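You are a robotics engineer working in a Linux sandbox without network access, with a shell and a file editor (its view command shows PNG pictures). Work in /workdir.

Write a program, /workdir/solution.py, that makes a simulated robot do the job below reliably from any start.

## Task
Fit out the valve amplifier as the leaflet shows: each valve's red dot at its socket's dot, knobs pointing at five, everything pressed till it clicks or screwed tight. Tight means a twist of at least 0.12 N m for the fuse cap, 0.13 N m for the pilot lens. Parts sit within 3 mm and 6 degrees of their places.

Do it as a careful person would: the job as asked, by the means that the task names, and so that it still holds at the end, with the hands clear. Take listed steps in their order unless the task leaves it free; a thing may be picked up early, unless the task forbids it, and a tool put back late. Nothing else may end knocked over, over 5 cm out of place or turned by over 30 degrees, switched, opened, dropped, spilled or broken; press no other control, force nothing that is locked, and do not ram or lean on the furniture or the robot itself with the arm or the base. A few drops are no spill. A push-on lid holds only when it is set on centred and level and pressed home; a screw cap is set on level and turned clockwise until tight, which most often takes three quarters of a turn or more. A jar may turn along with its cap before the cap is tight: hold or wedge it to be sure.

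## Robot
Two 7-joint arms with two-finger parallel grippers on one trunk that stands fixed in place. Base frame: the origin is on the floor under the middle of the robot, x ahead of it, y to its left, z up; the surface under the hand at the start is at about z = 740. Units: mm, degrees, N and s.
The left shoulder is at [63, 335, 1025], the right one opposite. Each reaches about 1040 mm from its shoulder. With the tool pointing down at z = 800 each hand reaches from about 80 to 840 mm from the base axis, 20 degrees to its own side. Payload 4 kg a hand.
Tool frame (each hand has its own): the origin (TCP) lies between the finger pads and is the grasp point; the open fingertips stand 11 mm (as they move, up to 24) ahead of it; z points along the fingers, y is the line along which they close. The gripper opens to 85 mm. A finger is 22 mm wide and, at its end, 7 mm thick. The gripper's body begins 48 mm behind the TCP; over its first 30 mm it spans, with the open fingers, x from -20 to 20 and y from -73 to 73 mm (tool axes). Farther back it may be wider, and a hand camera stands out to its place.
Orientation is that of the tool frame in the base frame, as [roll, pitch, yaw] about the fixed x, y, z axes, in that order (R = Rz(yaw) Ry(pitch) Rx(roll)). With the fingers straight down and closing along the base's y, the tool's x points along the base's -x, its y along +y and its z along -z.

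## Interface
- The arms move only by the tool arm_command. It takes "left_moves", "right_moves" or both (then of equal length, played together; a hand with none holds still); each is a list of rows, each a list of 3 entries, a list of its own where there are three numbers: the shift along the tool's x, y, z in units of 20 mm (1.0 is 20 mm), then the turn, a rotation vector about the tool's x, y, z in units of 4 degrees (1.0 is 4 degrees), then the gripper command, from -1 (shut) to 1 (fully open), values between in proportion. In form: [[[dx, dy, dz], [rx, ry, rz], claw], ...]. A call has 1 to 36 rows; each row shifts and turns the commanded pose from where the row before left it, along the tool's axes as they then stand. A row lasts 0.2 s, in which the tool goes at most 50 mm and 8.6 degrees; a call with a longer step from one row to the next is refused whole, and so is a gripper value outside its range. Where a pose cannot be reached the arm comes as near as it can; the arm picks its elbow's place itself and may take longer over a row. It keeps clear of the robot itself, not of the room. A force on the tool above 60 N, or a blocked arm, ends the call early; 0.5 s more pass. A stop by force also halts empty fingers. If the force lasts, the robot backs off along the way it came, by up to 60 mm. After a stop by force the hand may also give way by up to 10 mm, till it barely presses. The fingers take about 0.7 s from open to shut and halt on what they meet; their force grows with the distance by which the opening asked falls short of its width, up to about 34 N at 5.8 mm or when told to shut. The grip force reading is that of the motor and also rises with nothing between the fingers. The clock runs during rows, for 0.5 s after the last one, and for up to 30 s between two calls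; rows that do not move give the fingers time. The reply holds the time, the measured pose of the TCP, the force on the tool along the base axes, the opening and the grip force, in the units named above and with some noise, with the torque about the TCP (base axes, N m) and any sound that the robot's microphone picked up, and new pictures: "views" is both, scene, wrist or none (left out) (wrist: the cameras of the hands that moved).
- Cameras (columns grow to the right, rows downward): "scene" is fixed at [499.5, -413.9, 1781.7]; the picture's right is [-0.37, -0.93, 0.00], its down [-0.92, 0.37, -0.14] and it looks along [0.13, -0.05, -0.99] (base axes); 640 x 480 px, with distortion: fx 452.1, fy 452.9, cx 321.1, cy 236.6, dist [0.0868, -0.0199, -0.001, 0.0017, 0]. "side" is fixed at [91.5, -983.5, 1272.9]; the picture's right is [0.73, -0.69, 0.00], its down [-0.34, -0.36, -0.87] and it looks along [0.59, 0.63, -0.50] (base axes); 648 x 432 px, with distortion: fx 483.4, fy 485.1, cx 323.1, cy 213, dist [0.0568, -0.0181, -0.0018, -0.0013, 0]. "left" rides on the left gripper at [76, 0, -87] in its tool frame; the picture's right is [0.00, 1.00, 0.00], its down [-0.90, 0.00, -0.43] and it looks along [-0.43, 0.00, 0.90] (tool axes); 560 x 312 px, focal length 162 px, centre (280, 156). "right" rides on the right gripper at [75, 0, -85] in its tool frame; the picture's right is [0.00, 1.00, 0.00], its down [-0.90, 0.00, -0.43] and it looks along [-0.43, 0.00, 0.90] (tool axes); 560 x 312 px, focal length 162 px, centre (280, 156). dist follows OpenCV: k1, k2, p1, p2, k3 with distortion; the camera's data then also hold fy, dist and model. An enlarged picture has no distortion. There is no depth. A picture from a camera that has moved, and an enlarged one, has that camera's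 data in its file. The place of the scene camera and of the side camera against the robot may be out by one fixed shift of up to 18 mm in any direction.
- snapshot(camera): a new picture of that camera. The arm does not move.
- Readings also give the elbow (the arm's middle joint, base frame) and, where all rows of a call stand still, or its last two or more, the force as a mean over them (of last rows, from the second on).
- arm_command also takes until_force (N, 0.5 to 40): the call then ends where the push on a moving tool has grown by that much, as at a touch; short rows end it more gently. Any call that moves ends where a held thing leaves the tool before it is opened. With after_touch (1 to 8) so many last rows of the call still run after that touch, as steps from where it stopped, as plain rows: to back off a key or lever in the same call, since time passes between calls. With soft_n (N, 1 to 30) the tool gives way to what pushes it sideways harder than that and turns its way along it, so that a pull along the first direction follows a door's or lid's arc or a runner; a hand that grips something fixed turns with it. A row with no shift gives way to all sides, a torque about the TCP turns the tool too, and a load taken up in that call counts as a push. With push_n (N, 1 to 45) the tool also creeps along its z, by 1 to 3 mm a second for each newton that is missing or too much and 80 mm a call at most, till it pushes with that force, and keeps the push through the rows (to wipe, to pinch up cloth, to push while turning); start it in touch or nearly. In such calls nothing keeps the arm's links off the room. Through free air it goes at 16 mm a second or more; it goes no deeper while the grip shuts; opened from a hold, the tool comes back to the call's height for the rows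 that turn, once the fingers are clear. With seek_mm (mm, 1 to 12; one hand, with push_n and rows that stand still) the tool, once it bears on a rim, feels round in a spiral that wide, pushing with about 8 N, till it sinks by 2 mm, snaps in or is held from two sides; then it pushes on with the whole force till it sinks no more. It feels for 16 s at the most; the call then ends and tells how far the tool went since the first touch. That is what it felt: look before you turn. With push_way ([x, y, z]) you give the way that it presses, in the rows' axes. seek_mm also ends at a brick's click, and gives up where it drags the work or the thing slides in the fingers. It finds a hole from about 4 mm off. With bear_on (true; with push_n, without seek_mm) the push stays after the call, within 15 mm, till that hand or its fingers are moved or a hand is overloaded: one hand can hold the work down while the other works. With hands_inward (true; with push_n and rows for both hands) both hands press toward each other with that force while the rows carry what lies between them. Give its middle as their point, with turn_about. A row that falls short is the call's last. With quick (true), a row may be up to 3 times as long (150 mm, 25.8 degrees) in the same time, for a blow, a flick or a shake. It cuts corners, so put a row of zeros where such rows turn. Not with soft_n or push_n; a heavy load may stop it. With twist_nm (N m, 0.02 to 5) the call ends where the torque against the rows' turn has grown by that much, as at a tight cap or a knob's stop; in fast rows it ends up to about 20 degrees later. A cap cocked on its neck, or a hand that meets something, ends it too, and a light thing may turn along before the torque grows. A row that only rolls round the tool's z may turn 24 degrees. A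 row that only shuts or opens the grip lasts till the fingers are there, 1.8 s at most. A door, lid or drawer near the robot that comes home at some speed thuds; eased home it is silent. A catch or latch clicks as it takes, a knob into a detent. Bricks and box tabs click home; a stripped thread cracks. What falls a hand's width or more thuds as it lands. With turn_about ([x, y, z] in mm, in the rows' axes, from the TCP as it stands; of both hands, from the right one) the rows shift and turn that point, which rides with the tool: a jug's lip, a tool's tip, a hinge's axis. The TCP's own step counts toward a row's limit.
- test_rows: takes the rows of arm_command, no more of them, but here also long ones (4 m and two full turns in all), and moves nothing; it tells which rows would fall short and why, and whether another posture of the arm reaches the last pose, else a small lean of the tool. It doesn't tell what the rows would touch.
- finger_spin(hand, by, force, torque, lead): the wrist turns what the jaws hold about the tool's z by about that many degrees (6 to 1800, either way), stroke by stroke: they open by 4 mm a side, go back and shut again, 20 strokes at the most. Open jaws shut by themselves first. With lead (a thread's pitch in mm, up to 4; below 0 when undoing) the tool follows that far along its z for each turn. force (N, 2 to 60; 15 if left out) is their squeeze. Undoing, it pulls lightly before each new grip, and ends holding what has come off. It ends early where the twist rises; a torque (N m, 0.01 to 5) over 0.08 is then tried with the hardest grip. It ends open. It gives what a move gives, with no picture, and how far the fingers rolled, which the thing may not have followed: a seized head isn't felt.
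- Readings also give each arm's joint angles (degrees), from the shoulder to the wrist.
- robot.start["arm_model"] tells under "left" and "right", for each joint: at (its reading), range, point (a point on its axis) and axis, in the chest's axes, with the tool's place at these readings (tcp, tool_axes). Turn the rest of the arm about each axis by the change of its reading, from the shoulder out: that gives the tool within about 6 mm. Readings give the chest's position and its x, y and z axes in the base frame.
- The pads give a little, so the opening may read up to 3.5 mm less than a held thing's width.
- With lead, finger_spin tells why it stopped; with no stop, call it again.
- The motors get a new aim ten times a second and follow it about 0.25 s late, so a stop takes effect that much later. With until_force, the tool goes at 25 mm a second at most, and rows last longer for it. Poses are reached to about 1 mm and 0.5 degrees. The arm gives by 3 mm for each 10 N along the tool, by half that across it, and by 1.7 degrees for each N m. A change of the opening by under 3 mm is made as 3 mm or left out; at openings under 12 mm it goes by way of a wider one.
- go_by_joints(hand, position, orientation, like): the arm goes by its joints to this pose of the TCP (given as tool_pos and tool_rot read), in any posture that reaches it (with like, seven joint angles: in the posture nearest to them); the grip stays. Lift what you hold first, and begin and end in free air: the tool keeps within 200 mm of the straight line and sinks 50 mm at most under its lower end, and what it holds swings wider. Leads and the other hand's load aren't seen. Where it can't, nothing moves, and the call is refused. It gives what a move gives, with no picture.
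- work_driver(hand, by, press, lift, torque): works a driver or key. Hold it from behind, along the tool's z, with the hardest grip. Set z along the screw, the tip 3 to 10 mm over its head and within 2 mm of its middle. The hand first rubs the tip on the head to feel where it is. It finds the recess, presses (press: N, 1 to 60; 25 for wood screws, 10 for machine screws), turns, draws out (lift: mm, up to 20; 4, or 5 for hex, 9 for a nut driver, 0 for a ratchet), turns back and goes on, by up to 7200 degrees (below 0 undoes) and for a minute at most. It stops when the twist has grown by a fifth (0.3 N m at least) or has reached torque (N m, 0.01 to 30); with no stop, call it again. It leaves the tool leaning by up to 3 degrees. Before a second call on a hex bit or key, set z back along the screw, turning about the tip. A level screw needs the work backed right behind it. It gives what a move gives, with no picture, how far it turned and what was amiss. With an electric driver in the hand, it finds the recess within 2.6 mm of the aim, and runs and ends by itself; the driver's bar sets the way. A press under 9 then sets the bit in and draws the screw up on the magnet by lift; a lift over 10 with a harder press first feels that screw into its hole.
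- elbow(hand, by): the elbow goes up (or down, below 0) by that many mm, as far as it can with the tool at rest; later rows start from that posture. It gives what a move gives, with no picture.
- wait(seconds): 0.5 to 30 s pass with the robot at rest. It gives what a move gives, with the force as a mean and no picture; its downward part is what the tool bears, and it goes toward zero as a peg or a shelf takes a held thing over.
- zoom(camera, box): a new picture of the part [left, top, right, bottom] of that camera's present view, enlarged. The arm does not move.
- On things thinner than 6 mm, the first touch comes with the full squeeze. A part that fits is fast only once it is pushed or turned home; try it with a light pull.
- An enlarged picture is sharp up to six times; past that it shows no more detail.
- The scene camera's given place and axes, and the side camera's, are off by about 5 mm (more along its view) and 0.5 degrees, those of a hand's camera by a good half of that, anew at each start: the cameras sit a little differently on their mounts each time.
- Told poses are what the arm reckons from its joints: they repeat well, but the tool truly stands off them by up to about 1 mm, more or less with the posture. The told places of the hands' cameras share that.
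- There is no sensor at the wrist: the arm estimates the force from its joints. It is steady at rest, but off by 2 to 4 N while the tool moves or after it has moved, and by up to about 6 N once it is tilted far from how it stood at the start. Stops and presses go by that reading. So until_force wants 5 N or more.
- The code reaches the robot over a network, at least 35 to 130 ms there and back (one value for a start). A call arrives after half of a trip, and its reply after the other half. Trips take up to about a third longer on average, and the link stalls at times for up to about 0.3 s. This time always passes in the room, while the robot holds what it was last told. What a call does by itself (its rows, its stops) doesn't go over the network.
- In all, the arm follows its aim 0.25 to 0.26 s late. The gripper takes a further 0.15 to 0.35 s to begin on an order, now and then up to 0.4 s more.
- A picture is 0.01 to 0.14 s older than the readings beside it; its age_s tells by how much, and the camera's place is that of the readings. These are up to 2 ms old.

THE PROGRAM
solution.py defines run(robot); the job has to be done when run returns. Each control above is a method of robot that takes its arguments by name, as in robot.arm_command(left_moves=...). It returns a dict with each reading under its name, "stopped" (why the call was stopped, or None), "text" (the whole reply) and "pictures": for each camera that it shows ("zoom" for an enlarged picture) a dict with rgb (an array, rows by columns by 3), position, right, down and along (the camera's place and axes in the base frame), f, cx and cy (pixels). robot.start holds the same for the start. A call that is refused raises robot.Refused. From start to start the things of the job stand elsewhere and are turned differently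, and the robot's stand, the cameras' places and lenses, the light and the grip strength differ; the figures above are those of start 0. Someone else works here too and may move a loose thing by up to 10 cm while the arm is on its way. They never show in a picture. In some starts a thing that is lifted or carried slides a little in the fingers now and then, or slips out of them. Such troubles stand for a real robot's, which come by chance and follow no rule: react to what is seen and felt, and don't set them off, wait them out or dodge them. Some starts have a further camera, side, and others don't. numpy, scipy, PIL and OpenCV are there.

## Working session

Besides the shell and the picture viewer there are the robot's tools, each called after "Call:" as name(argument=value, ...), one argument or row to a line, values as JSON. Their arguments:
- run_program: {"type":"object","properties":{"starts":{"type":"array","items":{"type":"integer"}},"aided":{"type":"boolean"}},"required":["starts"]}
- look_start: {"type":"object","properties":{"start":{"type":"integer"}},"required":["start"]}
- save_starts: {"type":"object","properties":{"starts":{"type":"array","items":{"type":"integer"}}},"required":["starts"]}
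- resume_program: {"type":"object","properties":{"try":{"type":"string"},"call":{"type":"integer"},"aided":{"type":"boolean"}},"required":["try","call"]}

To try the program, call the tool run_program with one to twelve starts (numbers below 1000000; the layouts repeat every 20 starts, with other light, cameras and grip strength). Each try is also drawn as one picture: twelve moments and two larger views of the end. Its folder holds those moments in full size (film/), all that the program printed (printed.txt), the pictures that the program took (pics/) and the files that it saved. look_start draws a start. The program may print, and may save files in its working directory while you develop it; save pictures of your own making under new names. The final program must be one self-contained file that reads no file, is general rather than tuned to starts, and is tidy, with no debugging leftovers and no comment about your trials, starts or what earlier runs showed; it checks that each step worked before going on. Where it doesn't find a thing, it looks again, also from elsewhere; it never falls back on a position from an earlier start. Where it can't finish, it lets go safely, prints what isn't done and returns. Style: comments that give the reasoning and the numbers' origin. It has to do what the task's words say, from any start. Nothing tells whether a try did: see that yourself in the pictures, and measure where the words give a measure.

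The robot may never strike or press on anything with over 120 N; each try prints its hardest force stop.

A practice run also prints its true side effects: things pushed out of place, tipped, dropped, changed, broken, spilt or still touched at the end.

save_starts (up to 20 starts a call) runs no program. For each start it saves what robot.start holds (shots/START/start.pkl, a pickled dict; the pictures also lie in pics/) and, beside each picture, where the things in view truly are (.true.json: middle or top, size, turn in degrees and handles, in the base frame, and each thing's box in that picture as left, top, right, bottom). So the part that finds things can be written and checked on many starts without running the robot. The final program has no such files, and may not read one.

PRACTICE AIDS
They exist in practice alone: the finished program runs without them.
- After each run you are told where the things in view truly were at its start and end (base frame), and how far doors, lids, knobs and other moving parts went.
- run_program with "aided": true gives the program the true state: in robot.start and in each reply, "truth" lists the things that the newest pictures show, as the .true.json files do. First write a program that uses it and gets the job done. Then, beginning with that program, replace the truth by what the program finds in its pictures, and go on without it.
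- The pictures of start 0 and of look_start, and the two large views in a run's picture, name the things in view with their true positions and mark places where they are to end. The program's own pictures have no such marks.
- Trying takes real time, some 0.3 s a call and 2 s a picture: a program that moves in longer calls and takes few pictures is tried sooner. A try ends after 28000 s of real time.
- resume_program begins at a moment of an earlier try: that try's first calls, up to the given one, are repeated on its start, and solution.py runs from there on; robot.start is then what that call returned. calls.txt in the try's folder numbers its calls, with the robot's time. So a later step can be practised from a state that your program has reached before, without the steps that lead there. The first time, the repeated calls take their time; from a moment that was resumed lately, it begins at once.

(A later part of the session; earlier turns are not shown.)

```bash
cd /workdir && cat src/30_pictures.py src/45_relief.py src/50_arm.py
```

```text
# ---------------------------------------------------------------- pictures


class Camera:
    """What is learnt about the hand camera at the start: how it truly sits on its mount (a shift,
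    and a turn in hundredths of a radian, along its own axes) and what it shows for neutral grey."""

    def __init__(self):
        self.error = np.zeros(6)
        self.neutral = vec(150, 150, 150)


class Picture:
    def __init__(self, data, camera, hand=None):
        self.rgb, self.f = data["rgb"], data["f"]
        self.centre = vec(data["cx"], data["cy"]) - 0.5  # array indices count from a pixel's middle
        self.told_eye = np.array(data["position"], float)
        self.told_axes = Rotation.from_matrix(np.c_[data["right"], data["down"], data["along"]]).as_matrix()
        self.camera, self.hand, self.layers = camera, hand, None
        self.correct(camera.error)
        self.grain = np.clip((self.eye[2] - 760) / max(-self.axes[2, 2], 0.5) / self.f, 0.1, 2)  # mm to a pixel

    def correct(self, error):
        self.eye = self.told_eye + self.told_axes @ error[:3]
        self.axes = self.told_axes @ Rotation.from_rotvec(error[3:] / 100).as_matrix()

    def pixels(self, points):
        q = (points - self.eye) @ self.axes
        return (self.f * q[..., :2] / np.maximum(q[..., 2:], 1) + self.centre).astype(np.float32)

    def on_level(self, pixels, z):
        ways = np.c_[(pixels - self.centre) / self.f, np.ones(len(pixels))] @ self.axes.T
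        return self.eye + ways * (z - self.eye[2]) / ways[:, 2:]

    def holds(self, points, border=2):
        pixels = self.pixels(points)
        return np.all((pixels > border) & (pixels < vec(*self.rgb.shape[1::-1]) - 1 - border), -1)

    def shows(self, points, others=()):
        shown = self.holds(points)
        for thing in [*others, self.hand] if self.hand else others:
            shown[shown] = ~thing.hides(points[shown], self.eye)
        return shown

    def prepare(self):
        """Lightness and two colour ratios as logarithms, which shade and exposure hardly change;
        from them, how well each pixel fits each of COLOURS, from -1 to 1."""
        if self.layers is not None:
            return
        rgb = cv2.GaussianBlur(self.rgb.astype(np.float32), (0, 0), 0.7)
        s = np.log((rgb + 3) / self.camera.neutral).astype(np.float32)
        unclipped = 1 - ramp(rgb.min(2), 205, 235)
        light, a, b = s.mean(2), (s[..., 0] - s[..., 1]) * unclipped, (s[..., 2] - s[..., 1]) * unclipped
        grey, pale = 1 - ramp(np.hypot(a, b), 0.06, 0.125), 1 - ramp(np.hypot(a, b), 0.16, 0.32)
        self.tone = np.dstack([light, a, b])
        red = ramp(a + 1.5 * np.minimum(b, 0), 0.22, 0.42)  # a valve's dot speaks neither for it nor against
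        self.layers = 2 * np.concatenate([
            grey + red / 2,
            grey * ramp(light, -1.35, -1.05) * (1 - ramp(light, -0.1, 0.3)) + red / 2,
            grey * ramp(light, -0.6, -0.25) + red / 2,
            pale * ramp(light, -0.8, -0.5),
            (1 - ramp(np.hypot(a - 0.03, b + 0.03), 0.09, 0.15)) * (1 - ramp(light, -0.75, -0.45)),
            pale * ramp(light, -0.35, -0.05),
            red,
            ramp(-a, 0.2, 0.5),
            ramp(a, 0.3, 0.4) * (1 - ramp(a + 1.5 * b, 0.3, 0.5)) * ramp(b, -0.6, -0.45),
            ramp(-a - b, 0.055, 0.1) * (1 - ramp(a, 0.28, 0.36)) * ramp(a, 0.07, 0.12),
            ramp(-b, 0.04, 0.14),
            ramp(light - cv2.GaussianBlur(light, (0, 0), 2.5 / self.grain), 0.02, 0.15)]).astype(np.float32) - 1

    def likeness(self, points, colours):
        self.prepare()
        pixels = self.pixels(points).reshape(-1, points.shape[-2], 2)
        pixels[..., 1] = np.clip(pixels[..., 1], 0, len(self.rgb) - 1) + colours * len(self.rgb)
        return cv2.remap(self.layers, pixels, None, cv2.INTER_LINEAR).reshape(points.shape[:-1])

    def tones(self, points):
        self.prepare()
        pixels = self.pixels(points).reshape(-1, points.shape[-2], 2)
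        return cv2.remap(self.tone, pixels, None, cv2.INTER_LINEAR, borderMode=cv2.BORDER_REPLICATE).reshape(points.shape)


class Sight:
    """What one picture should show of a thing, and how well it does."""

    def __init__(self, thing, picture, others):
        self.picture = picture
        skin, edges = thing.shape.seen_from(thing.local(picture.eye))
        self.skin = skin[picture.shows(thing.at(skin[:, :3]), others)]
        self.edges = edges[picture.shows(thing.at(edges[:, :3]), others)]
        self.share = self.skin[:, 4].sum() / (skin[:, 4].sum() + 1e-9) if len(self.edges) else 0.0
        self.pixel = np.linalg.norm(thing.middle - picture.eye) / picture.f

    def scores(self, feet, axes, blur):
        """For each trial pose: the colours' fit (-1 to 1) plus the contrast across the edges (0 to 1)."""
        def placed(local):
            return feet[:, None] + local @ axes.transpose(0, 2, 1)

        colours = self.picture.likeness(placed(self.skin[:, :3]), self.skin[:, 3])
        reach = self.edges[:, 3:6] * max(self.pixel, blur)
        jump = self.picture.tones(placed(self.edges[:, :3] + reach)) - self.picture.tones(placed(self.edges[:, :3] - reach))
        contrast = np.tanh(np.linalg.norm(jump * np.float32([1.5, 4, 4]), axis=-1))
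        return np.average(colours, 1, self.skin[:, 4]) + np.average(contrast, 1, self.edges[:, 6])

    def score(self, thing):
        return self.scores(thing.foot[None], thing.axes[None], 0)[0] if self.share else -1.0


def freedoms_of(thing, height=False):
    """The ways in which a thing at rest can be off: rows of a shift and a turn."""
    rows = [0, 1] + [2] * height
    if not thing.standing or not thing.shape.turned:
        rows.append(5)
    return np.eye(6)[rows]


def fit(thing, pictures, others=(), freedoms=None, step=2.0, finest=0.12):
    """The thing, moved to where it matches the pictures best: a pattern search with shrinking
    steps. A turn counts by how far it moves the thing's ends."""
    freedoms = freedoms_of(thing) if freedoms is None else freedoms
    pattern = grid(*[(0, -1, 1)] * len(freedoms)) @ freedoms
    sights = None
    for _ in range(40):
        if sights is None:
            sights = [s for s in (Sight(thing, p, others) for p in pictures) if s.share > 0.15]
        if not sights:
            thing = thing.moved(0)
            thing.score = -1.0
            break
        turnings = Rotation.from_rotvec(pattern[:, 3:] * step / thing.shape.size).as_matrix()
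        feet = thing.middle + pattern[:, :3] * step + turnings @ (thing.foot - thing.middle)
        axes = turnings @ thing.axes
        scores = np.average([s.scores(feet, axes, 0.6 * step) for s in sights], 0, [s.share for s in sights])
        best = int(np.argmax(scores))
        thing = Thing(thing.shape, feet[best], axes[best])
        thing.score = scores[best]
        if best == 0:
            if step <= finest * 1.1:
                break
            step /= 2
            sights = None if 0.4 < step <= 0.8 else sights
    return thing


def prominence(thing, pictures, others):
    """How much better the thing matches where it is than a little to either side. Unlike the score
    itself, that stays low on a patch that merely has its colour."""
    sights = [s for s in (Sight(thing, p, others) for p in pictures) if s.share > 0.15]
    feet = thing.foot + np.r_[[0 * UP], 6 * level(np.arange(0, 360, 45))]
    scores = np.mean([s.scores(feet, thing.axes[None], 0) for s in sights], 0) if sights else np.zeros(2)
    return scores[0] - scores[1:].mean()


def with_dot(part, pictures, others=()):
    """The standing valve, turned so that its x axis points to its red dots: one on the dome at two
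    thirds of the glass' radius, one on its side. None if neither shows."""
    shape, around = part.shape, level(np.arange(360.0))
    glass = np.linalg.norm(shape.solids[-1].corners[0, :2])
    dots = [(0.66 * glass, shape.length - 0.13 * glass, 0.42, 0.91), (*shape.dot, 1.0, 0.0)]
    found = np.zeros(3)
    for picture in pictures:
        for radius, height, outward, upward in dots:
            middles = part.at(around * radius + UP * height)
            slant = np.sum((around * outward + UP * upward) @ part.axes.T * unit(picture.eye - middles), 1)
            strips = middles[:, None] + np.linspace(-3, 3, 7)[:, None] * ((UP * outward - around * upward) @ part.axes.T)[:, None]
            red = (picture.likeness(strips, np.full(7, COLOURS.index("red"))).mean(1) + 1) / 2 * picture.shows(middles, others)
            peak = np.argmax(red * (slant > 0.3))
            if slant[peak] > 0.3 and red[peak] > 0.5 and red[peak] - red[[peak - 70, peak - 290]].max() > 0.35:
                near = around @ around[peak] > np.cos(5.5 / radius)  # a dot is 7 mm wide
                found += unit(red[near] @ around[near]) * (slant[peak] * radius) ** 2
    if not found.any():
        return None
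    return part.moved(0, turn(part.axes[:, 2], azimuth_of(found)))


def centred(valve, picture):
    """The standing valve, shifted and leant across the line of sight till its two long sides lie
    on edges that mirror each other. A dot's bearing is only as good as that: 0.2 mm make a degree."""
    shape, eye, step = valve.shape, valve.local(picture.eye), 0.125
    toward, dome = unit(eye * [1, 1, 0]), shape.solids[-1].corners[0]
    across, heights = np.cross(UP, toward), np.arange(15, dome[2])
    radii = np.where(heights < 31, shape.dot[0], dome[0])[:, None]
    near = radii / np.linalg.norm(eye[:2])
    edges = []
    for side in (-1, 1):
        outline = radii * (toward * near + side * across * np.sqrt(1 - near ** 2)) + np.outer(heights, UP)
        tones = ndimage.uniform_filter1d(picture.tones(valve.at(outline[:, None] + np.outer(np.arange(-48, 49) * step, across))), 5, 0)
        edge = np.tanh(np.linalg.norm(ndimage.gaussian_filter1d(tones, 1.5, 1, order=1) * [70, 140, 140], axis=-1))
        edges.append(edge - ndimage.uniform_filter1d(edge, 20, 1))
    shifts, outward = np.arange(-30, 31)[:, None], np.arange(-14, 9)
    mirrored = np.sum(edges[0][:, 48 + shifts - outward] * edges[1][:, 48 + shifts + outward], -1)
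    trials = grid(np.arange(-16, 17), np.arange(-24, 25))
    lines = np.clip(np.rint(trials[:, :1] + trials[:, 1:] * heights / shape.length).astype(int) + 30, 0, 60)
    shift, lean = trials[mirrored[np.arange(len(heights)), lines].sum(1).argmax()] * step
    return Thing(shape, valve.at(across * shift), valve.axes @ turn(toward, -np.degrees(lean / shape.length)))


def top_likeness(part, picture):
    """How much the end of a can or the cap that faces the camera speaks for the top being the closed
    one. The can's lid mirrors the bench round a small dark hole, and its open end is dark all over;
    the cap's hollow is three times as dark as its rim."""
    top = part.local(picture.eye)[2] > part.shape.length / 2
    ring = level(np.arange(0, 360.0, 15))
    middle, rim = (np.median(picture.tones(part.at(UP * part.shape.length * top + ring * radius))[:, 0]) for radius in (2, 8.5 + (part.shape is CAN)))
    return (2 * rim - middle if part.shape is CAN else middle - rim + 0.45) * (1 if top else -1)
@functools.lru_cache(64)
def heights_of(thing):
    """For each solid of the thing: the map's cells under it and the height of its top there."""
    found = []
    for solid in thing.shape.solids:
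        corners = thing.at(solid.corners)[:, :2] - MAP_CORNER
        low, high = np.clip([corners.min(0), corners.max(0) + 2], 0, MAP_SIZE).astype(int)
        cells = grid(np.arange(low[0], high[0]), np.arange(low[1], high[1]))
        enter, leave = solid.crossing(thing.local(np.insert(cells + MAP_CORNER, 2, 0, 1)), thing.axes[2:])
        found.append((tuple(cells[leave > enter].astype(int).T), leave[leave > enter]))
    return found


class Relief:
    """Heights above the bench in cells of 1 mm, grown sideways by each of MARGINS. What is above
    them is clear, and stays clear on the way straight up."""

    MARGINS = (1, 2, 3, 5, 10)

    def __init__(self, level_z, things=(), clutter=None):
        self.level = float(level_z)
        heights = np.zeros(MAP_SIZE, np.uint8)
        if clutter is not None:
            heights[:] = 25 * np.kron(clutter, np.ones((2, 2), np.uint8))  # the guitar's knobs and their block
            heights[:, -150:] = 100  # the guitar
        for thing in things:
            for cells, top in heights_of(thing):
                heights[cells] = np.maximum(heights[cells], np.clip(np.ceil(top - level_z), 0, 255))
        self.grown = {m: cv2.dilate(heights, cv2.getStructuringElement(cv2.MORPH_ELLIPSE, (2 * m + 1,) * 2)) for m in self.MARGINS}

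    def under(self, points, margin):
        cells = np.clip(np.rint(points[..., :2] - MAP_CORNER.astype(np.float32)).astype(np.int32), 0, MAP_SIZE - 1)
        return self.level + self.grown[margin][cells[..., 0], cells[..., 1]]

    def gaps(self, points, positions, axes, margin):
        """For each tool pose, how far the tool's points are above the grown relief."""
        frames = np.float32(np.concatenate([axes, (positions - [*MAP_CORNER, self.level])[..., None]], -1))
        points, gaps = np.float32(np.insert(points, 3, 1, 1).T), []
        for i in range(0, len(frames), 20):
            x, y, z = frames[i:i + 20].transpose(1, 0, 2) @ points
            gaps += list((z - cv2.remap(self.grown[margin], y, x, cv2.INTER_NEAREST, borderMode=cv2.BORDER_REPLICATE)).min(1))
        return np.array(gaps)

    def room(self, points, positions, axes):
        """For each tool pose, the widest margin (up to 5) that it keeps; 0 if it would touch."""
        room, clear = np.zeros(len(positions)), np.arange(len(positions))
        for margin in self.MARGINS[:-1]:
            clear = clear[self.gaps(points, positions[clear], axes[clear], margin) > 1 + 0.2 * margin]
            room[clear] = margin
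        return room
# ---------------------------------------------------------------- the arm


def fingertip(width):
    """How far the fingertips stand ahead of the TCP: they swing on links 57 mm long."""
    return np.sqrt(57.15 ** 2 - (width / 2 - 5.5) ** 2) - 32.5


@functools.lru_cache(None)
def fingers(width):
    tip, solids = fingertip(width), []
    for side in (-1, 1):
        for half, thickness, back in ((11, 8, (0, 18)), (11, 11, (18, 28)), (12, 14, (28, 38)), (19.5, 14, (38, 62)),
                                      (13.5, 23, (40, 45)), (13.5, 31, (45, 62))):
            solids.append(block((-half, half), (side * width / 2, side * (width / 2 + thickness)),
                                (tip - back[1], tip - back[0]), step=3 if half < 13 else 6))
    return Shape("fingers", *solids)


# The gripper's body, the wrist and the camera, in the tool's frame.
BODY = Shape("hand", block((-20, 20), (-66, 66), (-95, -48)), drum(-360, -78, 47), block((40, 100), (-26, 26), (-115, -72)))


@functools.lru_cache(None)
def hand_points(*widths):
    return np.concatenate([BODY.hull[::3]] + [fingers(round(w)).hull for w in widths])


class Arm:
    """The right arm. Rows are steps from the pose last asked for, so that pose is kept in `aim`."""

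    def __init__(self, robot):
        self.robot, self.camera, self.clicked = robot, Camera(), False
        self.shunned = []  # poses at which a grip has failed
        self.read(robot.start)
        self.aim, self.opening = (self.position, self.axes), self.width
        self.first = Picture(robot.start["pictures"]["right"], self.camera)
        self.eye, self.eye_axes = (self.first.eye - self.position) @ self.axes, self.axes.T @ self.first.axes
        model, chest = robot.start["arm_model"]["right"], np.array(robot.start["chest position"])
        base, shoulder, _, elbow, _, wrist, _ = np.array(model["point"])
        shoulder = vec(*base[:2], shoulder[2])
        self.shoulder = chest + shoulder @ np.array(robot.start["chest axes"])
        self.nimble = self.shoulder + vec(450, -150, -50)  # here the joints are in the middle of their ranges
        self.links = np.linalg.norm([elbow - shoulder, wrist - elbow, model["tcp"] - wrist], axis=1)

    def read(self, reply):
        self.position = np.array(reply["right_tool_pos"], float)
        self.axes = Rotation.from_euler("xyz", reply["right_tool_rot"], degrees=True).as_matrix()
        self.width, self.force = reply["right_width"], np.array(reply["right_force"])
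        self.stopped = reply["stopped"] or ""
        self.clicked |= "heard: snap" in reply["text"]
        return reply

    def wrist_joints(self, positions, axes):
        """Reach to spare, and about the last three joints' angles with the elbow up."""
        upper, fore, hand = self.links
        fingers_way = axes[..., 2]
        line = positions - hand * fingers_way - self.shoulder
        distance = np.linalg.norm(line, axis=-1, keepdims=True)
        side = unit(np.cross(UP, line))
        bend = np.arccos(np.clip((distance ** 2 + fore ** 2 - upper ** 2) / (2 * distance * fore), -1, 1))
        forearm = unit(line) * np.cos(bend) + np.cross(side, unit(line)) * np.sin(bend)
        hinge = unit(np.cross(forearm, fingers_way))

        def angle(a, b, about):
            return np.degrees(np.arctan2(np.sum(np.cross(a, b) * about, -1), np.sum(a * b, -1)))

        spare = np.minimum(upper + fore - distance[..., 0], distance[..., 0] - 270)
        return spare, angle(side, hinge, -forearm), angle(forearm, fingers_way, hinge), angle(hinge, -axes[..., 1], -fingers_way)

    def reaches(self, positions, axes, slack=1.0):
        """The limits are 175, 117 and 175 degrees; the arm picks its elbow itself, hence the margins."""
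        spare, q5, q6, q7 = self.wrist_joints(positions, axes)
        return (spare > 5 * slack) & (np.abs(q5) < 125 - 15 * slack) & (q6 > 18 + 8 * slack) & (q6 < 116 - 4 * slack) & (np.abs(q7) < 170 - 15 * slack)

    def send(self, rows, **options):
        claw = float(np.clip(self.opening / 42.5 - 1, -1, 1))
        self.read(self.robot.arm_command(right_moves=[[*row, claw] for row in rows], views="none", **options))
        if self.stopped or "push_n" in options:
            self.aim = self.position, self.axes

    def rest(self, rows=1, **options):
        self.send([[[0, 0, 0], [0, 0, 0]]] * rows, **options)

    def follow(self, poses, step=40.0, **options):
        """Goes through the poses in straight lines. Returns False if a stop ended that early."""
        rows, (position, axes) = [], self.aim
        for goal, goal_axes in poses:
            turning = Rotation.from_matrix(axes.T @ goal_axes).as_rotvec()
            n = int(max(np.linalg.norm(goal - position) / step, np.degrees(np.linalg.norm(turning)) / 8.4)) + 1
            for _ in range(n):
                rows.append([(axes.T @ (goal - position) / n / 20).tolist(), (np.degrees(turning) / n / 4).tolist()])
                axes = axes @ Rotation.from_rotvec(turning / n).as_matrix()
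            position = goal
        rows += [[[0, 0, 0], [0, 0, 0]]] * 2  # the arm is still creeping half a second after its last step
        for first in range(0, len(rows), 36):
            self.send(rows[first:first + 36], **options)
            if self.stopped:
                return False
        # The joints stick by up to 0.7 mm either way, so a reading corrects the aim only in part.
        error = Rotation.from_matrix(self.axes @ axes.T).as_rotvec()
        share = 0.3 if np.linalg.norm(self.position - position) < 4 and np.linalg.norm(error) < 0.04 else 1.0
        self.aim = position + share * (self.position - position), Rotation.from_rotvec(share * error).as_matrix() @ axes
        return True

    def go(self, position, axes=None, step=40.0, **options):
        """A short straight move that has to arrive."""
        if not self.follow([(position, self.aim[1] if axes is None else axes)], step, **options):
            raise Trouble(self.stopped)

    def by_joints(self, position, axes):
        """Goes to the pose in a fresh posture, when rows have led a joint to its limit."""
        line, (_, q5, q6, q7) = position - self.shoulder, self.wrist_joints(position, axes)
        try:
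            self.read(self.robot.go_by_joints(
                hand="right", position=position.tolist(), orientation=Rotation.from_matrix(axes).as_euler("xyz", degrees=True).tolist(),
                like=[float(q) for q in (azimuth_of(line), 45, 0, 70, q5, q6, q7)]))
        except self.robot.Refused as refusal:
            raise Trouble(str(refusal)) from refusal
        self.aim = self.position, self.axes

    def feel(self, position, force=6.0):
        """Creeps toward the position; tells whether it touched something on the way."""
        return not self.follow([(position, self.aim[1])], 2.0, until_force=force)

    def press(self, force, rows=10, **options):
        """Pushes straight down, giving way sideways so that the part finds its own line."""
        self.rest(rows, push_n=force, push_way=(self.axes.T @ -UP).tolist(), **options)

    def grip(self, opening):
        self.opening = opening
        self.rest()

    def picture(self, point=None, across=170.0):
        """An enlarged picture that is `across` mm high at the point."""
        seen = ((point - self.position) @ self.axes - self.eye) @ self.eye_axes
        scale, whole = self.first.f / max(seen[2], 1), vec(*self.first.rgb.shape[1::-1])
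        half = whole / 2 * np.clip(across * scale / whole[1], 1 / 6, 1)
        middle = np.clip(self.first.centre + scale * seen[:2], half, whole - half)
        reply = self.robot.zoom(camera="right", box=[*(middle - half).tolist(), *(middle + half).tolist()])
        return Picture(reply["pictures"]["zoom"], self.camera, Thing(fingers(round(self.width)), self.position, self.axes))
```

```bash
cd /workdir && cat src/40_bench.py
```

```text
# ---------------------------------------------------------------- what stands where

HOLDERS = {RACK: 1, STAND: 1, FUSE_BLOCK: 1}
KIT = {RECTIFIER: 1, POWER: 2, PREAMP: 3, CAN: 3, LENS: 1, KNOB: 3, CAP: 1, BULB: 1, FUSE: 1, RAIL: 2}
BIG_VALVES = [RECTIFIER, POWER]
# Holes in the holders: x, y and the height at which a part's foot rests in them.
HOLES = {RACK: [(BIG_VALVES, x, y, 8) for x in (-60, 0, 60) for y in (-28, 28)]
         + [([PREAMP], x, y, 14) for x in (-60, 0, 60) for y in (-28, 28)],
         FUSE_BLOCK: [([FUSE], x, 0, 4) for x in (-30, 30)], STAND: []}
MAP_CORNER, MAP_SIZE = vec(150, -1100), np.array([850, 1300])  # the right arm's part of the bench
MAP_CELLS = grid(*[np.arange(0, n, 2) for n in MAP_SIZE]) + MAP_CORNER + 0.5
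LEAST_SCORE = 0.55  # true matches score 0.7 to 1.6


def upright(shape, foot, yaw=0.0):
    return Thing(shape, foot, turn(UP, yaw))


def resting(shape, under, axes):
    """In this attitude, with its middle over the point `under` and its lowest point level with that."""
    low = (shape.hull - UP * shape.length / 2) @ axes[2]
    return Thing(shape, under - UP * low.min() - axes[:, 2] * shape.length / 2, axes)


def lying(shape, under, azimuth):
    """On its side, with its top toward the azimuth."""
    return resting(shape, under, turn(UP, azimuth) @ turn([0, 1, 0], 90 + shape.droop))


def rests_of(shape):
    """The ways in which a part can come to rest, each with the yaws that make a difference. A knob's
    are the faces of its convex hull. The fuse and the cap have the same outline either way up."""
    sides = [(90 + shape.droop, 0)] if shape.turned else [(79, 180), *itertools.product([90], (62, -62, 117, -117)), (126, 78), (126, -78)]
    ways = [(90, 90)] if shape is RAIL else [(0, 0), *[(180, 0)] * (shape not in (FUSE, CAP)), *sides]
    return [[turn(UP, yaw) @ turn([0, 1, 0], tilt) @ turn(UP, spin) for yaw in ([0] if shape.turned and tilt % 180 == 0 else range(0, 360, 12))]
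            for tilt, spin in ways]


def covers(thing, points, border=0.0):
    """Which of the points lie over or under the thing."""
    outline = cv2.convexHull(thing.at(thing.shape.hull)[:, :2].astype(np.float32))[:, 0]
    outward = unit((np.roll(outline, -1, 0) - outline) @ [[0, -1], [1, 0]])
    covered = np.linalg.norm(points[:, :2] - thing.middle[:2], axis=1) < thing.shape.size + border
    covered[covered] = (points[covered, :2] @ outward.T - np.sum(outward * outline, 1)).max(1) < border
    return covered


def overlap(one, other):
    """Whether two findings claim the same space. A part may stand in a holder or lie on it."""
    small, large = sorted((one, other), key=lambda t: t.shape.size)
    if {one.shape, other.shape} == {STAND, RAIL}:
        return False
    if large.shape in HOLDERS and small.shape not in HOLDERS:
        return small.foot[2] < large.foot[2] + 2 + small.shape.radius * (not small.standing) and covers(large, small.middle[None])[0]
    core = small.at(UP * np.linspace(0.25, 0.75, 3)[:, None] * small.shape.length)
    return covers(large, core, 0.6 * small.shape.radius * small.shape.turned).any()


def template(thing, count=40):
    """A few points of the thing as seen from above, and a ring of points just outside it."""
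    skin, _ = thing.shape.seen_from(thing.local(thing.middle + 350 * UP))
    total = np.cumsum(skin[:, 4])
    skin = skin[np.searchsorted(total, spread(count, 1) * total[-1])]
    hull, ways = thing.at(thing.shape.hull), level(np.arange(16) * 22.5)
    middle = thing.at(skin[:, :3]).mean(0)
    outside = middle + ways * (((hull - middle) @ ways.T).max(0) + 3)[:, None]
    return thing.at(skin[:, :3]), skin[:, 3], outside


def guesses(thing, yaws, spots, pictures, others, count):
    """Copies of the thing, which is given at the origin, on those spots and with those yaws at
    which its colours fit best."""
    inside, colours, outside = template(thing)
    core = np.argsort(np.linalg.norm(inside[:, :2], axis=1))[:12]
    main = np.bincount(colours[core].astype(int)).argmax()
    eyes = np.array([p.eye for p in pictures])
    slant = np.linalg.norm(spots[:, None, :2] - eyes[:, :2], axis=-1) / (eyes[:, 2] - spots[:, 2:])
    slant[~np.array([p.holds(spots + thing.middle, 12) for p in pictures]).T] = np.inf
    rows = [np.zeros((0, 5))]
    for i, picture in enumerate(pictures):
        mine = spots[(slant.argmin(1) == i) & np.isfinite(slant[:, i])]
        probe = np.r_[[[0, 0, 0]], level(np.arange(6) * 60.0) * min(thing.shape.radius / 2, 8)] + UP * inside[core, 2].mean()
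        for part in np.array_split(mine, len(mine) // 20000 + 1) if len(mine) else []:
            part = part[picture.likeness(part[:, None] + probe, np.full(7, main)).mean(1) > -0.3]
            part = part[picture.shows(part + probe[0], others)]
            for yaw in yaws if len(part) else []:
                turning = turn(UP, yaw).T
                score = (picture.likeness(part[:, None] + inside @ turning, colours).mean(1)
                         - 0.4 * picture.likeness(part[:, None] + outside @ turning, np.full(len(outside), main)).mean(1))
                rows.append(np.c_[part, 0 * score + yaw, score][score > 0.35])
    rows, found = np.concatenate(rows), []
    while len(rows) and len(found) < count:
        best = rows[rows[:, 4].argmax()]
        turning = turn(UP, best[3])
        found.append(Thing(thing.shape, best[:3] + turning @ thing.foot, turning @ thing.axes))
        apart = np.linalg.norm(rows[:, :2] - best[:2], axis=1) > max(0.8 * thing.shape.radius, 0.3 * thing.shape.length, 6)
        rows = rows[apart | (np.abs(wrap(rows[:, 3] - best[3])) > 50) & (not thing.standing or thing.shape in HOLDERS)]
    return found


def steepest_views(cells, pictures, limit):
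    """Each picture with the cells that it looks down on more steeply than the others do, and than the limit (a sine)."""
    slant = np.array([np.where(p.holds(cells), np.linalg.norm(unit(p.eye - cells)[:, :2], axis=1), 1) for p in pictures])
    best = np.where(slant.min(0) < limit, slant.argmin(0), -1)
    return [(p, np.flatnonzero(best == i)) for i, p in enumerate(pictures) if np.sum(best == i) > 100]


class Bench:
    """The chassis, the things that are known to be round it, and whatever else is in the way."""

    def __init__(self, chassis):
        self.chassis, self.level = chassis, chassis.foot[2] - PLATE
        self.ledge = Thing(LEDGE, chassis.foot, chassis.axes)
        self.loose, self.fitted, self.mistaken = [], [], []
        self.clutter = np.zeros(MAP_SIZE // 2, bool)
        self.common = self.marks = None  # the bench's colours and the edges on it, as first seen

    def things(self, *but):
        return [t for t in [self.chassis, self.ledge, *self.loose, *self.fitted] if t not in but]

    def parts(self, *shapes):
        return [t for t in self.loose if t.shape in shapes]

    def missing(self, shape):
        return {**HOLDERS, **KIT}[shape] - sum(t.shape is shape for t in self.loose + self.fitted)

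    def replace(self, old, new=None):
        self.loose = [t for t in self.loose if t is not old] + ([new] if new else [])

    def free_spots(self, step, leftmost):
        spots = self.chassis.at(np.insert(grid(np.arange(-470, 125, step), np.arange(-540, leftmost, step)), 2, -PLATE, 1))
        for thing in [self.chassis, *self.loose]:
            spots = spots[~covers(thing, spots)]
        return spots

    def refit(self, thing, pictures, step=2.0):
        """Fits the thing to the two pictures that look down on it most steeply."""
        pictures = [p for p in pictures if p.shows(np.array([thing.foot, thing.middle, thing.top])).all()]
        pictures.sort(key=lambda p: angle_between(p.eye - thing.middle, UP))
        return fit(thing, pictures[:2], self.things(thing, self.ledge), step=step, finest=0.25)

    def recognise(self, part, pictures):
        """The best reading of a part in close pictures. From afar the two big valves look alike, and
        what lies may have been taken end for end, or may be propped up on something."""
        shapes, others = BIG_VALVES if part.shape in BIG_VALVES else [part.shape], self.things(part, self.ledge)
        shapes = [s for s in shapes if s is part.shape or KIT[s] > sum(t.shape is s for t in self.fitted)]
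        if part.standing:
            readings = [fit(Thing(s, part.foot, part.axes), pictures, others) for s in shapes]
            # Only a view from the side shows a valve's height and its base.
            return max(readings, key=lambda t: Sight(t, pictures[-1], others).score(t) + 0.1 * (t.shape is part.shape))
        way, under = azimuth_of(part.axes[:, 2]), self.ground(part.middle[None])[0]
        trials = [lying(shape, under + level(way) * slide, way + flip + skew) for shape in shapes
                  for flip in (0, 180) for slide, skew in ((0, 0), (-8, 0), (8, 0), (0, -15), (0, 15))]
        flat = fit(max((fit(t, pictures[:1], others, finest=0.5) for t in trials), key=lambda t: t.score), pictures, others, step=1)
        propped = fit(flat, pictures, others, np.r_[freedoms_of(flat, True), [[0, 0, 0, *flat.axes[:, 1]]]])
        return propped if propped.score > flat.score + 0.15 and propped.middle[2] > flat.middle[2] + 2 else flat

    def ground(self, points):
        """The points, at the height of what a part would lie on there."""
        points = np.insert(points[:, :2], 2, self.level, 1)
        for thing in [*self.parts(*HOLDERS), self.chassis]:
            points[covers(thing, points, -2), 2] = thing.at(thing.shape.solids[0].corners)[:, 2].max()
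        return points

    def merit(self, reading, views, others):
        """Score and prominence, but less where little of the part is in sight, or where it would be sunk in something."""
        core = reading.middle + 0.6 * (reading.at(reading.shape.hull[::9]) - reading.middle) + 2 * UP
        sunk = core[:, 2].min() < self.level or any(t.contains(core) for t in [self.chassis, *self.fitted])
        hidden = np.mean([1 - Sight(reading, view, others).share for view in views])
        return reading.score + prominence(reading, views, others) - hidden - 2 * sunk

    def make_out(self, part, views):
        """The best reading of a part that may rest any way up, on anything, and only roughly there.
        The first view is from above and is seldom blocked, so it weighs most in the sifting."""
        shape, others, found = part.shape, self.things(part, self.ledge), []
        merit = functools.partial(self.merit, views=views, others=others)
        spots = self.ground(part.middle[:2] + grid(*[np.linspace(-1, 1, 17) * (14 + 0.4 * shape.size)] * 2))
        spots = spots[views[0].shows(spots + UP * min(shape.radius, 10), [self.chassis, *self.fitted])]
        for attitudes in rests_of(shape) if len(spots) else []:
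            trials = []
            for axes in attitudes:
                sights = [Sight(resting(shape, np.median(spots, 0), axes), view, []) for view in views]
                feet, scores = spots + resting(shape, 0 * UP, axes).foot, np.zeros(len(spots))
                for sight in [s for s in sights[:1] + sights if s.share]:
                    scores += sight.scores(feet, axes[None], min(2, shape.radius / 3))
                trials.append((np.max(scores), Thing(shape, feet[np.argmax(scores)], axes)))
            for _, trial in sorted(trials, key=lambda t: -t[0])[:2 + 4 * shape.turned]:
                found.append(fit(trial, views, others, freedoms_of(trial, True), min(4, shape.radius / 2), 1))
        if found:
            best = max(found, key=merit)
            flat = fit(resting(shape, self.ground(best.middle[None])[0], best.axes), views, others, step=1)
            free = fit(best, views, others, np.r_[np.eye(6)[:3], np.c_[np.zeros((3, 3)), best.axes.T][:3 - shape.turned]], finest=0.25)
            found = [(merit(flat), flat), (merit(free) - 0.25, free)]
        if part.standing or shape.turned and not part.inverted:
            plain = self.recognise(part, views)  # it may be in a holder's hole, too
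            found.append((merit(plain) + 0.1, plain))
        value, best = max(found, key=lambda f: f[0], default=(0, None))
        return best if value > 0.7 else None

    def candidates(self, shape, pictures, widely):
        # From 390 mm left of the chassis on lie the guitar's own knobs, which look like parts from afar.
        spots = self.free_spots(5 if shape in HOLDERS else 2.5, 540 if widely else 480 if shape in BIG_VALVES else 390)
        holes = [holder.at(vec(*place)) + vec(*off, 0) for holder in self.parts(*HOLDERS)
                 for shapes, *place in HOLES[holder.shape] if shape in shapes for off in grid(*[(-4, -2, 0, 2, 4)] * 2)]
        trials = [(upright(shape, 0 * UP), [0], np.array(holes), 1)] if holes else []
        if shape in HOLDERS:
            trials.append((upright(shape, 0 * UP), range(0, 180, 10), spots, 2))
        elif shape is not FUSE:
            trials.append((upright(shape, 0 * UP), [0] if shape.turned else range(0, 360, 20), spots, 1))
        if shape.turned and (widely or shape not in (CAP, BULB, FUSE)):
            trials.append((lying(shape, 0 * UP, 0), range(0, 360, 15), spots, 2))
        return [guess for thing, yaws, where, times in trials
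                for guess in guesses(thing, yaws, where, pictures, self.things(self.ledge), times * (self.missing(shape) + 5))]

    def search(self, pictures, widely=False):
        """Adds the best matches for the missing things. Large and plain ones go first, since a small
        part also matches a patch of a large one; the two big valves compete with each other."""
        for shapes in ([RACK], [STAND], [FUSE_BLOCK], [LENS], [KNOB], [CAN], BIG_VALVES, [PREAMP], [CAP], [BULB], [FUSE]):
            found = [self.refit(t, pictures, 4.0 if shape in HOLDERS else 2.0) for shape in shapes if self.missing(shape) > 0
                     for t in self.candidates(shape, pictures, widely)
                     if not any(overlap(t, o) for o in self.loose + [m for m in self.mistaken if m.shape is shape])]
            for thing in sorted(found, key=lambda t: -t.score):
                if thing.score < LEAST_SCORE or self.missing(thing.shape) < 1 or any(overlap(thing, t) for t in self.loose):
                    continue
                if thing.shape.dot and thing.standing and not with_dot(thing, pictures):
                    continue
                # The ledge is of nearly the same wood as the holders.
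                if thing.shape in HOLDERS and covers(self.ledge, thing.at(thing.shape.hull), -18).any():
                    continue
                if thing.shape is STAND and self.missing(RAIL) > widely and not any(r.score > 0 for r in self.rails_in(thing, pictures)):
                    continue
                self.loose.append(thing)
            for stand in self.parts(STAND) if shapes == [STAND] else []:
                self.loose += self.rails_in(stand, pictures)[:self.missing(RAIL)]

    def rails_in(self, stand, pictures):
        """The rails in the stand that are not known yet, the best match first and those out of sight last."""
        rails = [self.refit(upright(RAIL, stand.at(vec(x, 0, 4)), stand.yaw + 90), pictures, 4.0) for x in (-24, 24)]
        rails = [r for r in rails if not -1 < r.score < LEAST_SCORE and not any(overlap(r, t) for t in self.parts(RAIL))]
        return sorted(rails, key=lambda r: -r.score)

    def gone(self, pictures, *but):
        """The known things that these pictures show plainly not to be where they were."""
        found = []
        for thing in self.parts(*HOLDERS, *KIT):
            sights = [Sight(thing, p, self.things(thing, self.ledge)) for p in pictures
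                      if thing not in but and p.holds(thing.middle) and angle_between(p.eye - thing.middle, UP) < 45]
            plain = [s.picture for s in sights if s.share > 0.7]
            if plain:
                now = self.refit(thing, plain, 1.0)
                if -1 < now.score < LEAST_SCORE - 0.2 or np.linalg.norm(now.middle - thing.middle) > 4:
                    found.append(thing)
        return found

    def edges_in(self, pictures, border):
        """The cells of the bench, the plate and the holders that show an edge, but for those within
        `border` cells of a known thing or a holder's hole."""
        cells, (edges, bare) = self.ground(MAP_CELLS) + 3 * UP, np.zeros((2, len(MAP_CELLS)), bool)
        for picture, mine in steepest_views(cells, pictures, 0.75):
            picture.prepare()
            jumps = np.linalg.norm(cv2.morphologyEx(picture.tone, cv2.MORPH_GRADIENT, np.ones((3, 3))) * [1, 2, 2], axis=-1)
            jumps = jumps[tuple(np.int32(picture.pixels(cells[mine]) + 0.5).T[::-1])]
            edges[mine] = jumps > 0.12 + 2 * np.median(jumps)  # the median is the picture's grain
            bare[mine] = picture.shows(cells[mine], self.things())
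        for holder in self.parts(RACK, FUSE_BLOCK):
            for shapes, *place in HOLES[holder.shape]:
                bare &= np.linalg.norm(MAP_CELLS - holder.at(vec(*place))[:2], axis=1) > 0.75 * shapes[0].radius
        return edges.reshape(MAP_SIZE // 2) & ndimage.minimum_filter(bare.reshape(MAP_SIZE // 2), 2 * border + 1)

    def novelties(self, shape, pictures, near):
        """Guesses at a part that has fallen: the patches of new edges, those first that are of its
        size and near the point."""
        edges = self.edges_in(pictures, 2) & ~self.marks
        labels, count = ndimage.label(ndimage.binary_dilation(edges, iterations=2 + 4 * (shape is RAIL)))
        areas = ndimage.sum(edges, labels, np.arange(count) + 1)
        middles = 2 * np.reshape(ndimage.center_of_mass(edges, labels, np.arange(count) + 1), (-1, 2)) + MAP_CORNER
        costs = np.abs(np.log(areas / shape.size ** 1.5)) + np.linalg.norm(middles - near[:2], axis=1) / 150
        return [upright(shape, self.ground(middles[i:i + 1])[0]) for i in np.argsort(costs) if areas[i] > 8]

    def map_clutter(self, pictures):
        """The bench and the mats are the common colours; any other patch is something standing there."""
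        cells, views = np.insert(MAP_CELLS, 2, self.level + 12, 1), []
        for picture, mine in steepest_views(cells, pictures, 0.55):
            mine = mine[:len(mine) // 100 * 100]
            colour = picture.tones(cells[mine].reshape(-1, 100, 3)).reshape(-1, 3)[:, 1:]
            views.append((picture, mine, tuple(np.clip(colour * 50 + 50, 0, 99).astype(int).T)))
        if self.common is None:
            counts = np.zeros((100, 100))
            for picture, mine, (a, b) in views:
                np.add.at(counts, (a[::7], b[::7]), picture.shows(cells[mine[::7]], self.things()))
            self.common = ndimage.binary_dilation(counts > 0.002 * counts.sum(), iterations=2)
            self.marks = ndimage.binary_dilation(self.edges_in(pictures, 0), iterations=2)
        odd = self.clutter.ravel().copy()
        for picture, mine, bins in views:
            odd[mine] = ~self.common[bins]
            mine = mine[odd[mine]]
            odd[mine] = picture.shows(cells[mine], self.things())
        for thing in self.loose:
            odd[odd] = ~covers(thing, cells[odd], 4)
        self.clutter = ndimage.binary_opening(odd.reshape(self.clutter.shape), np.ones((3, 3)))
```

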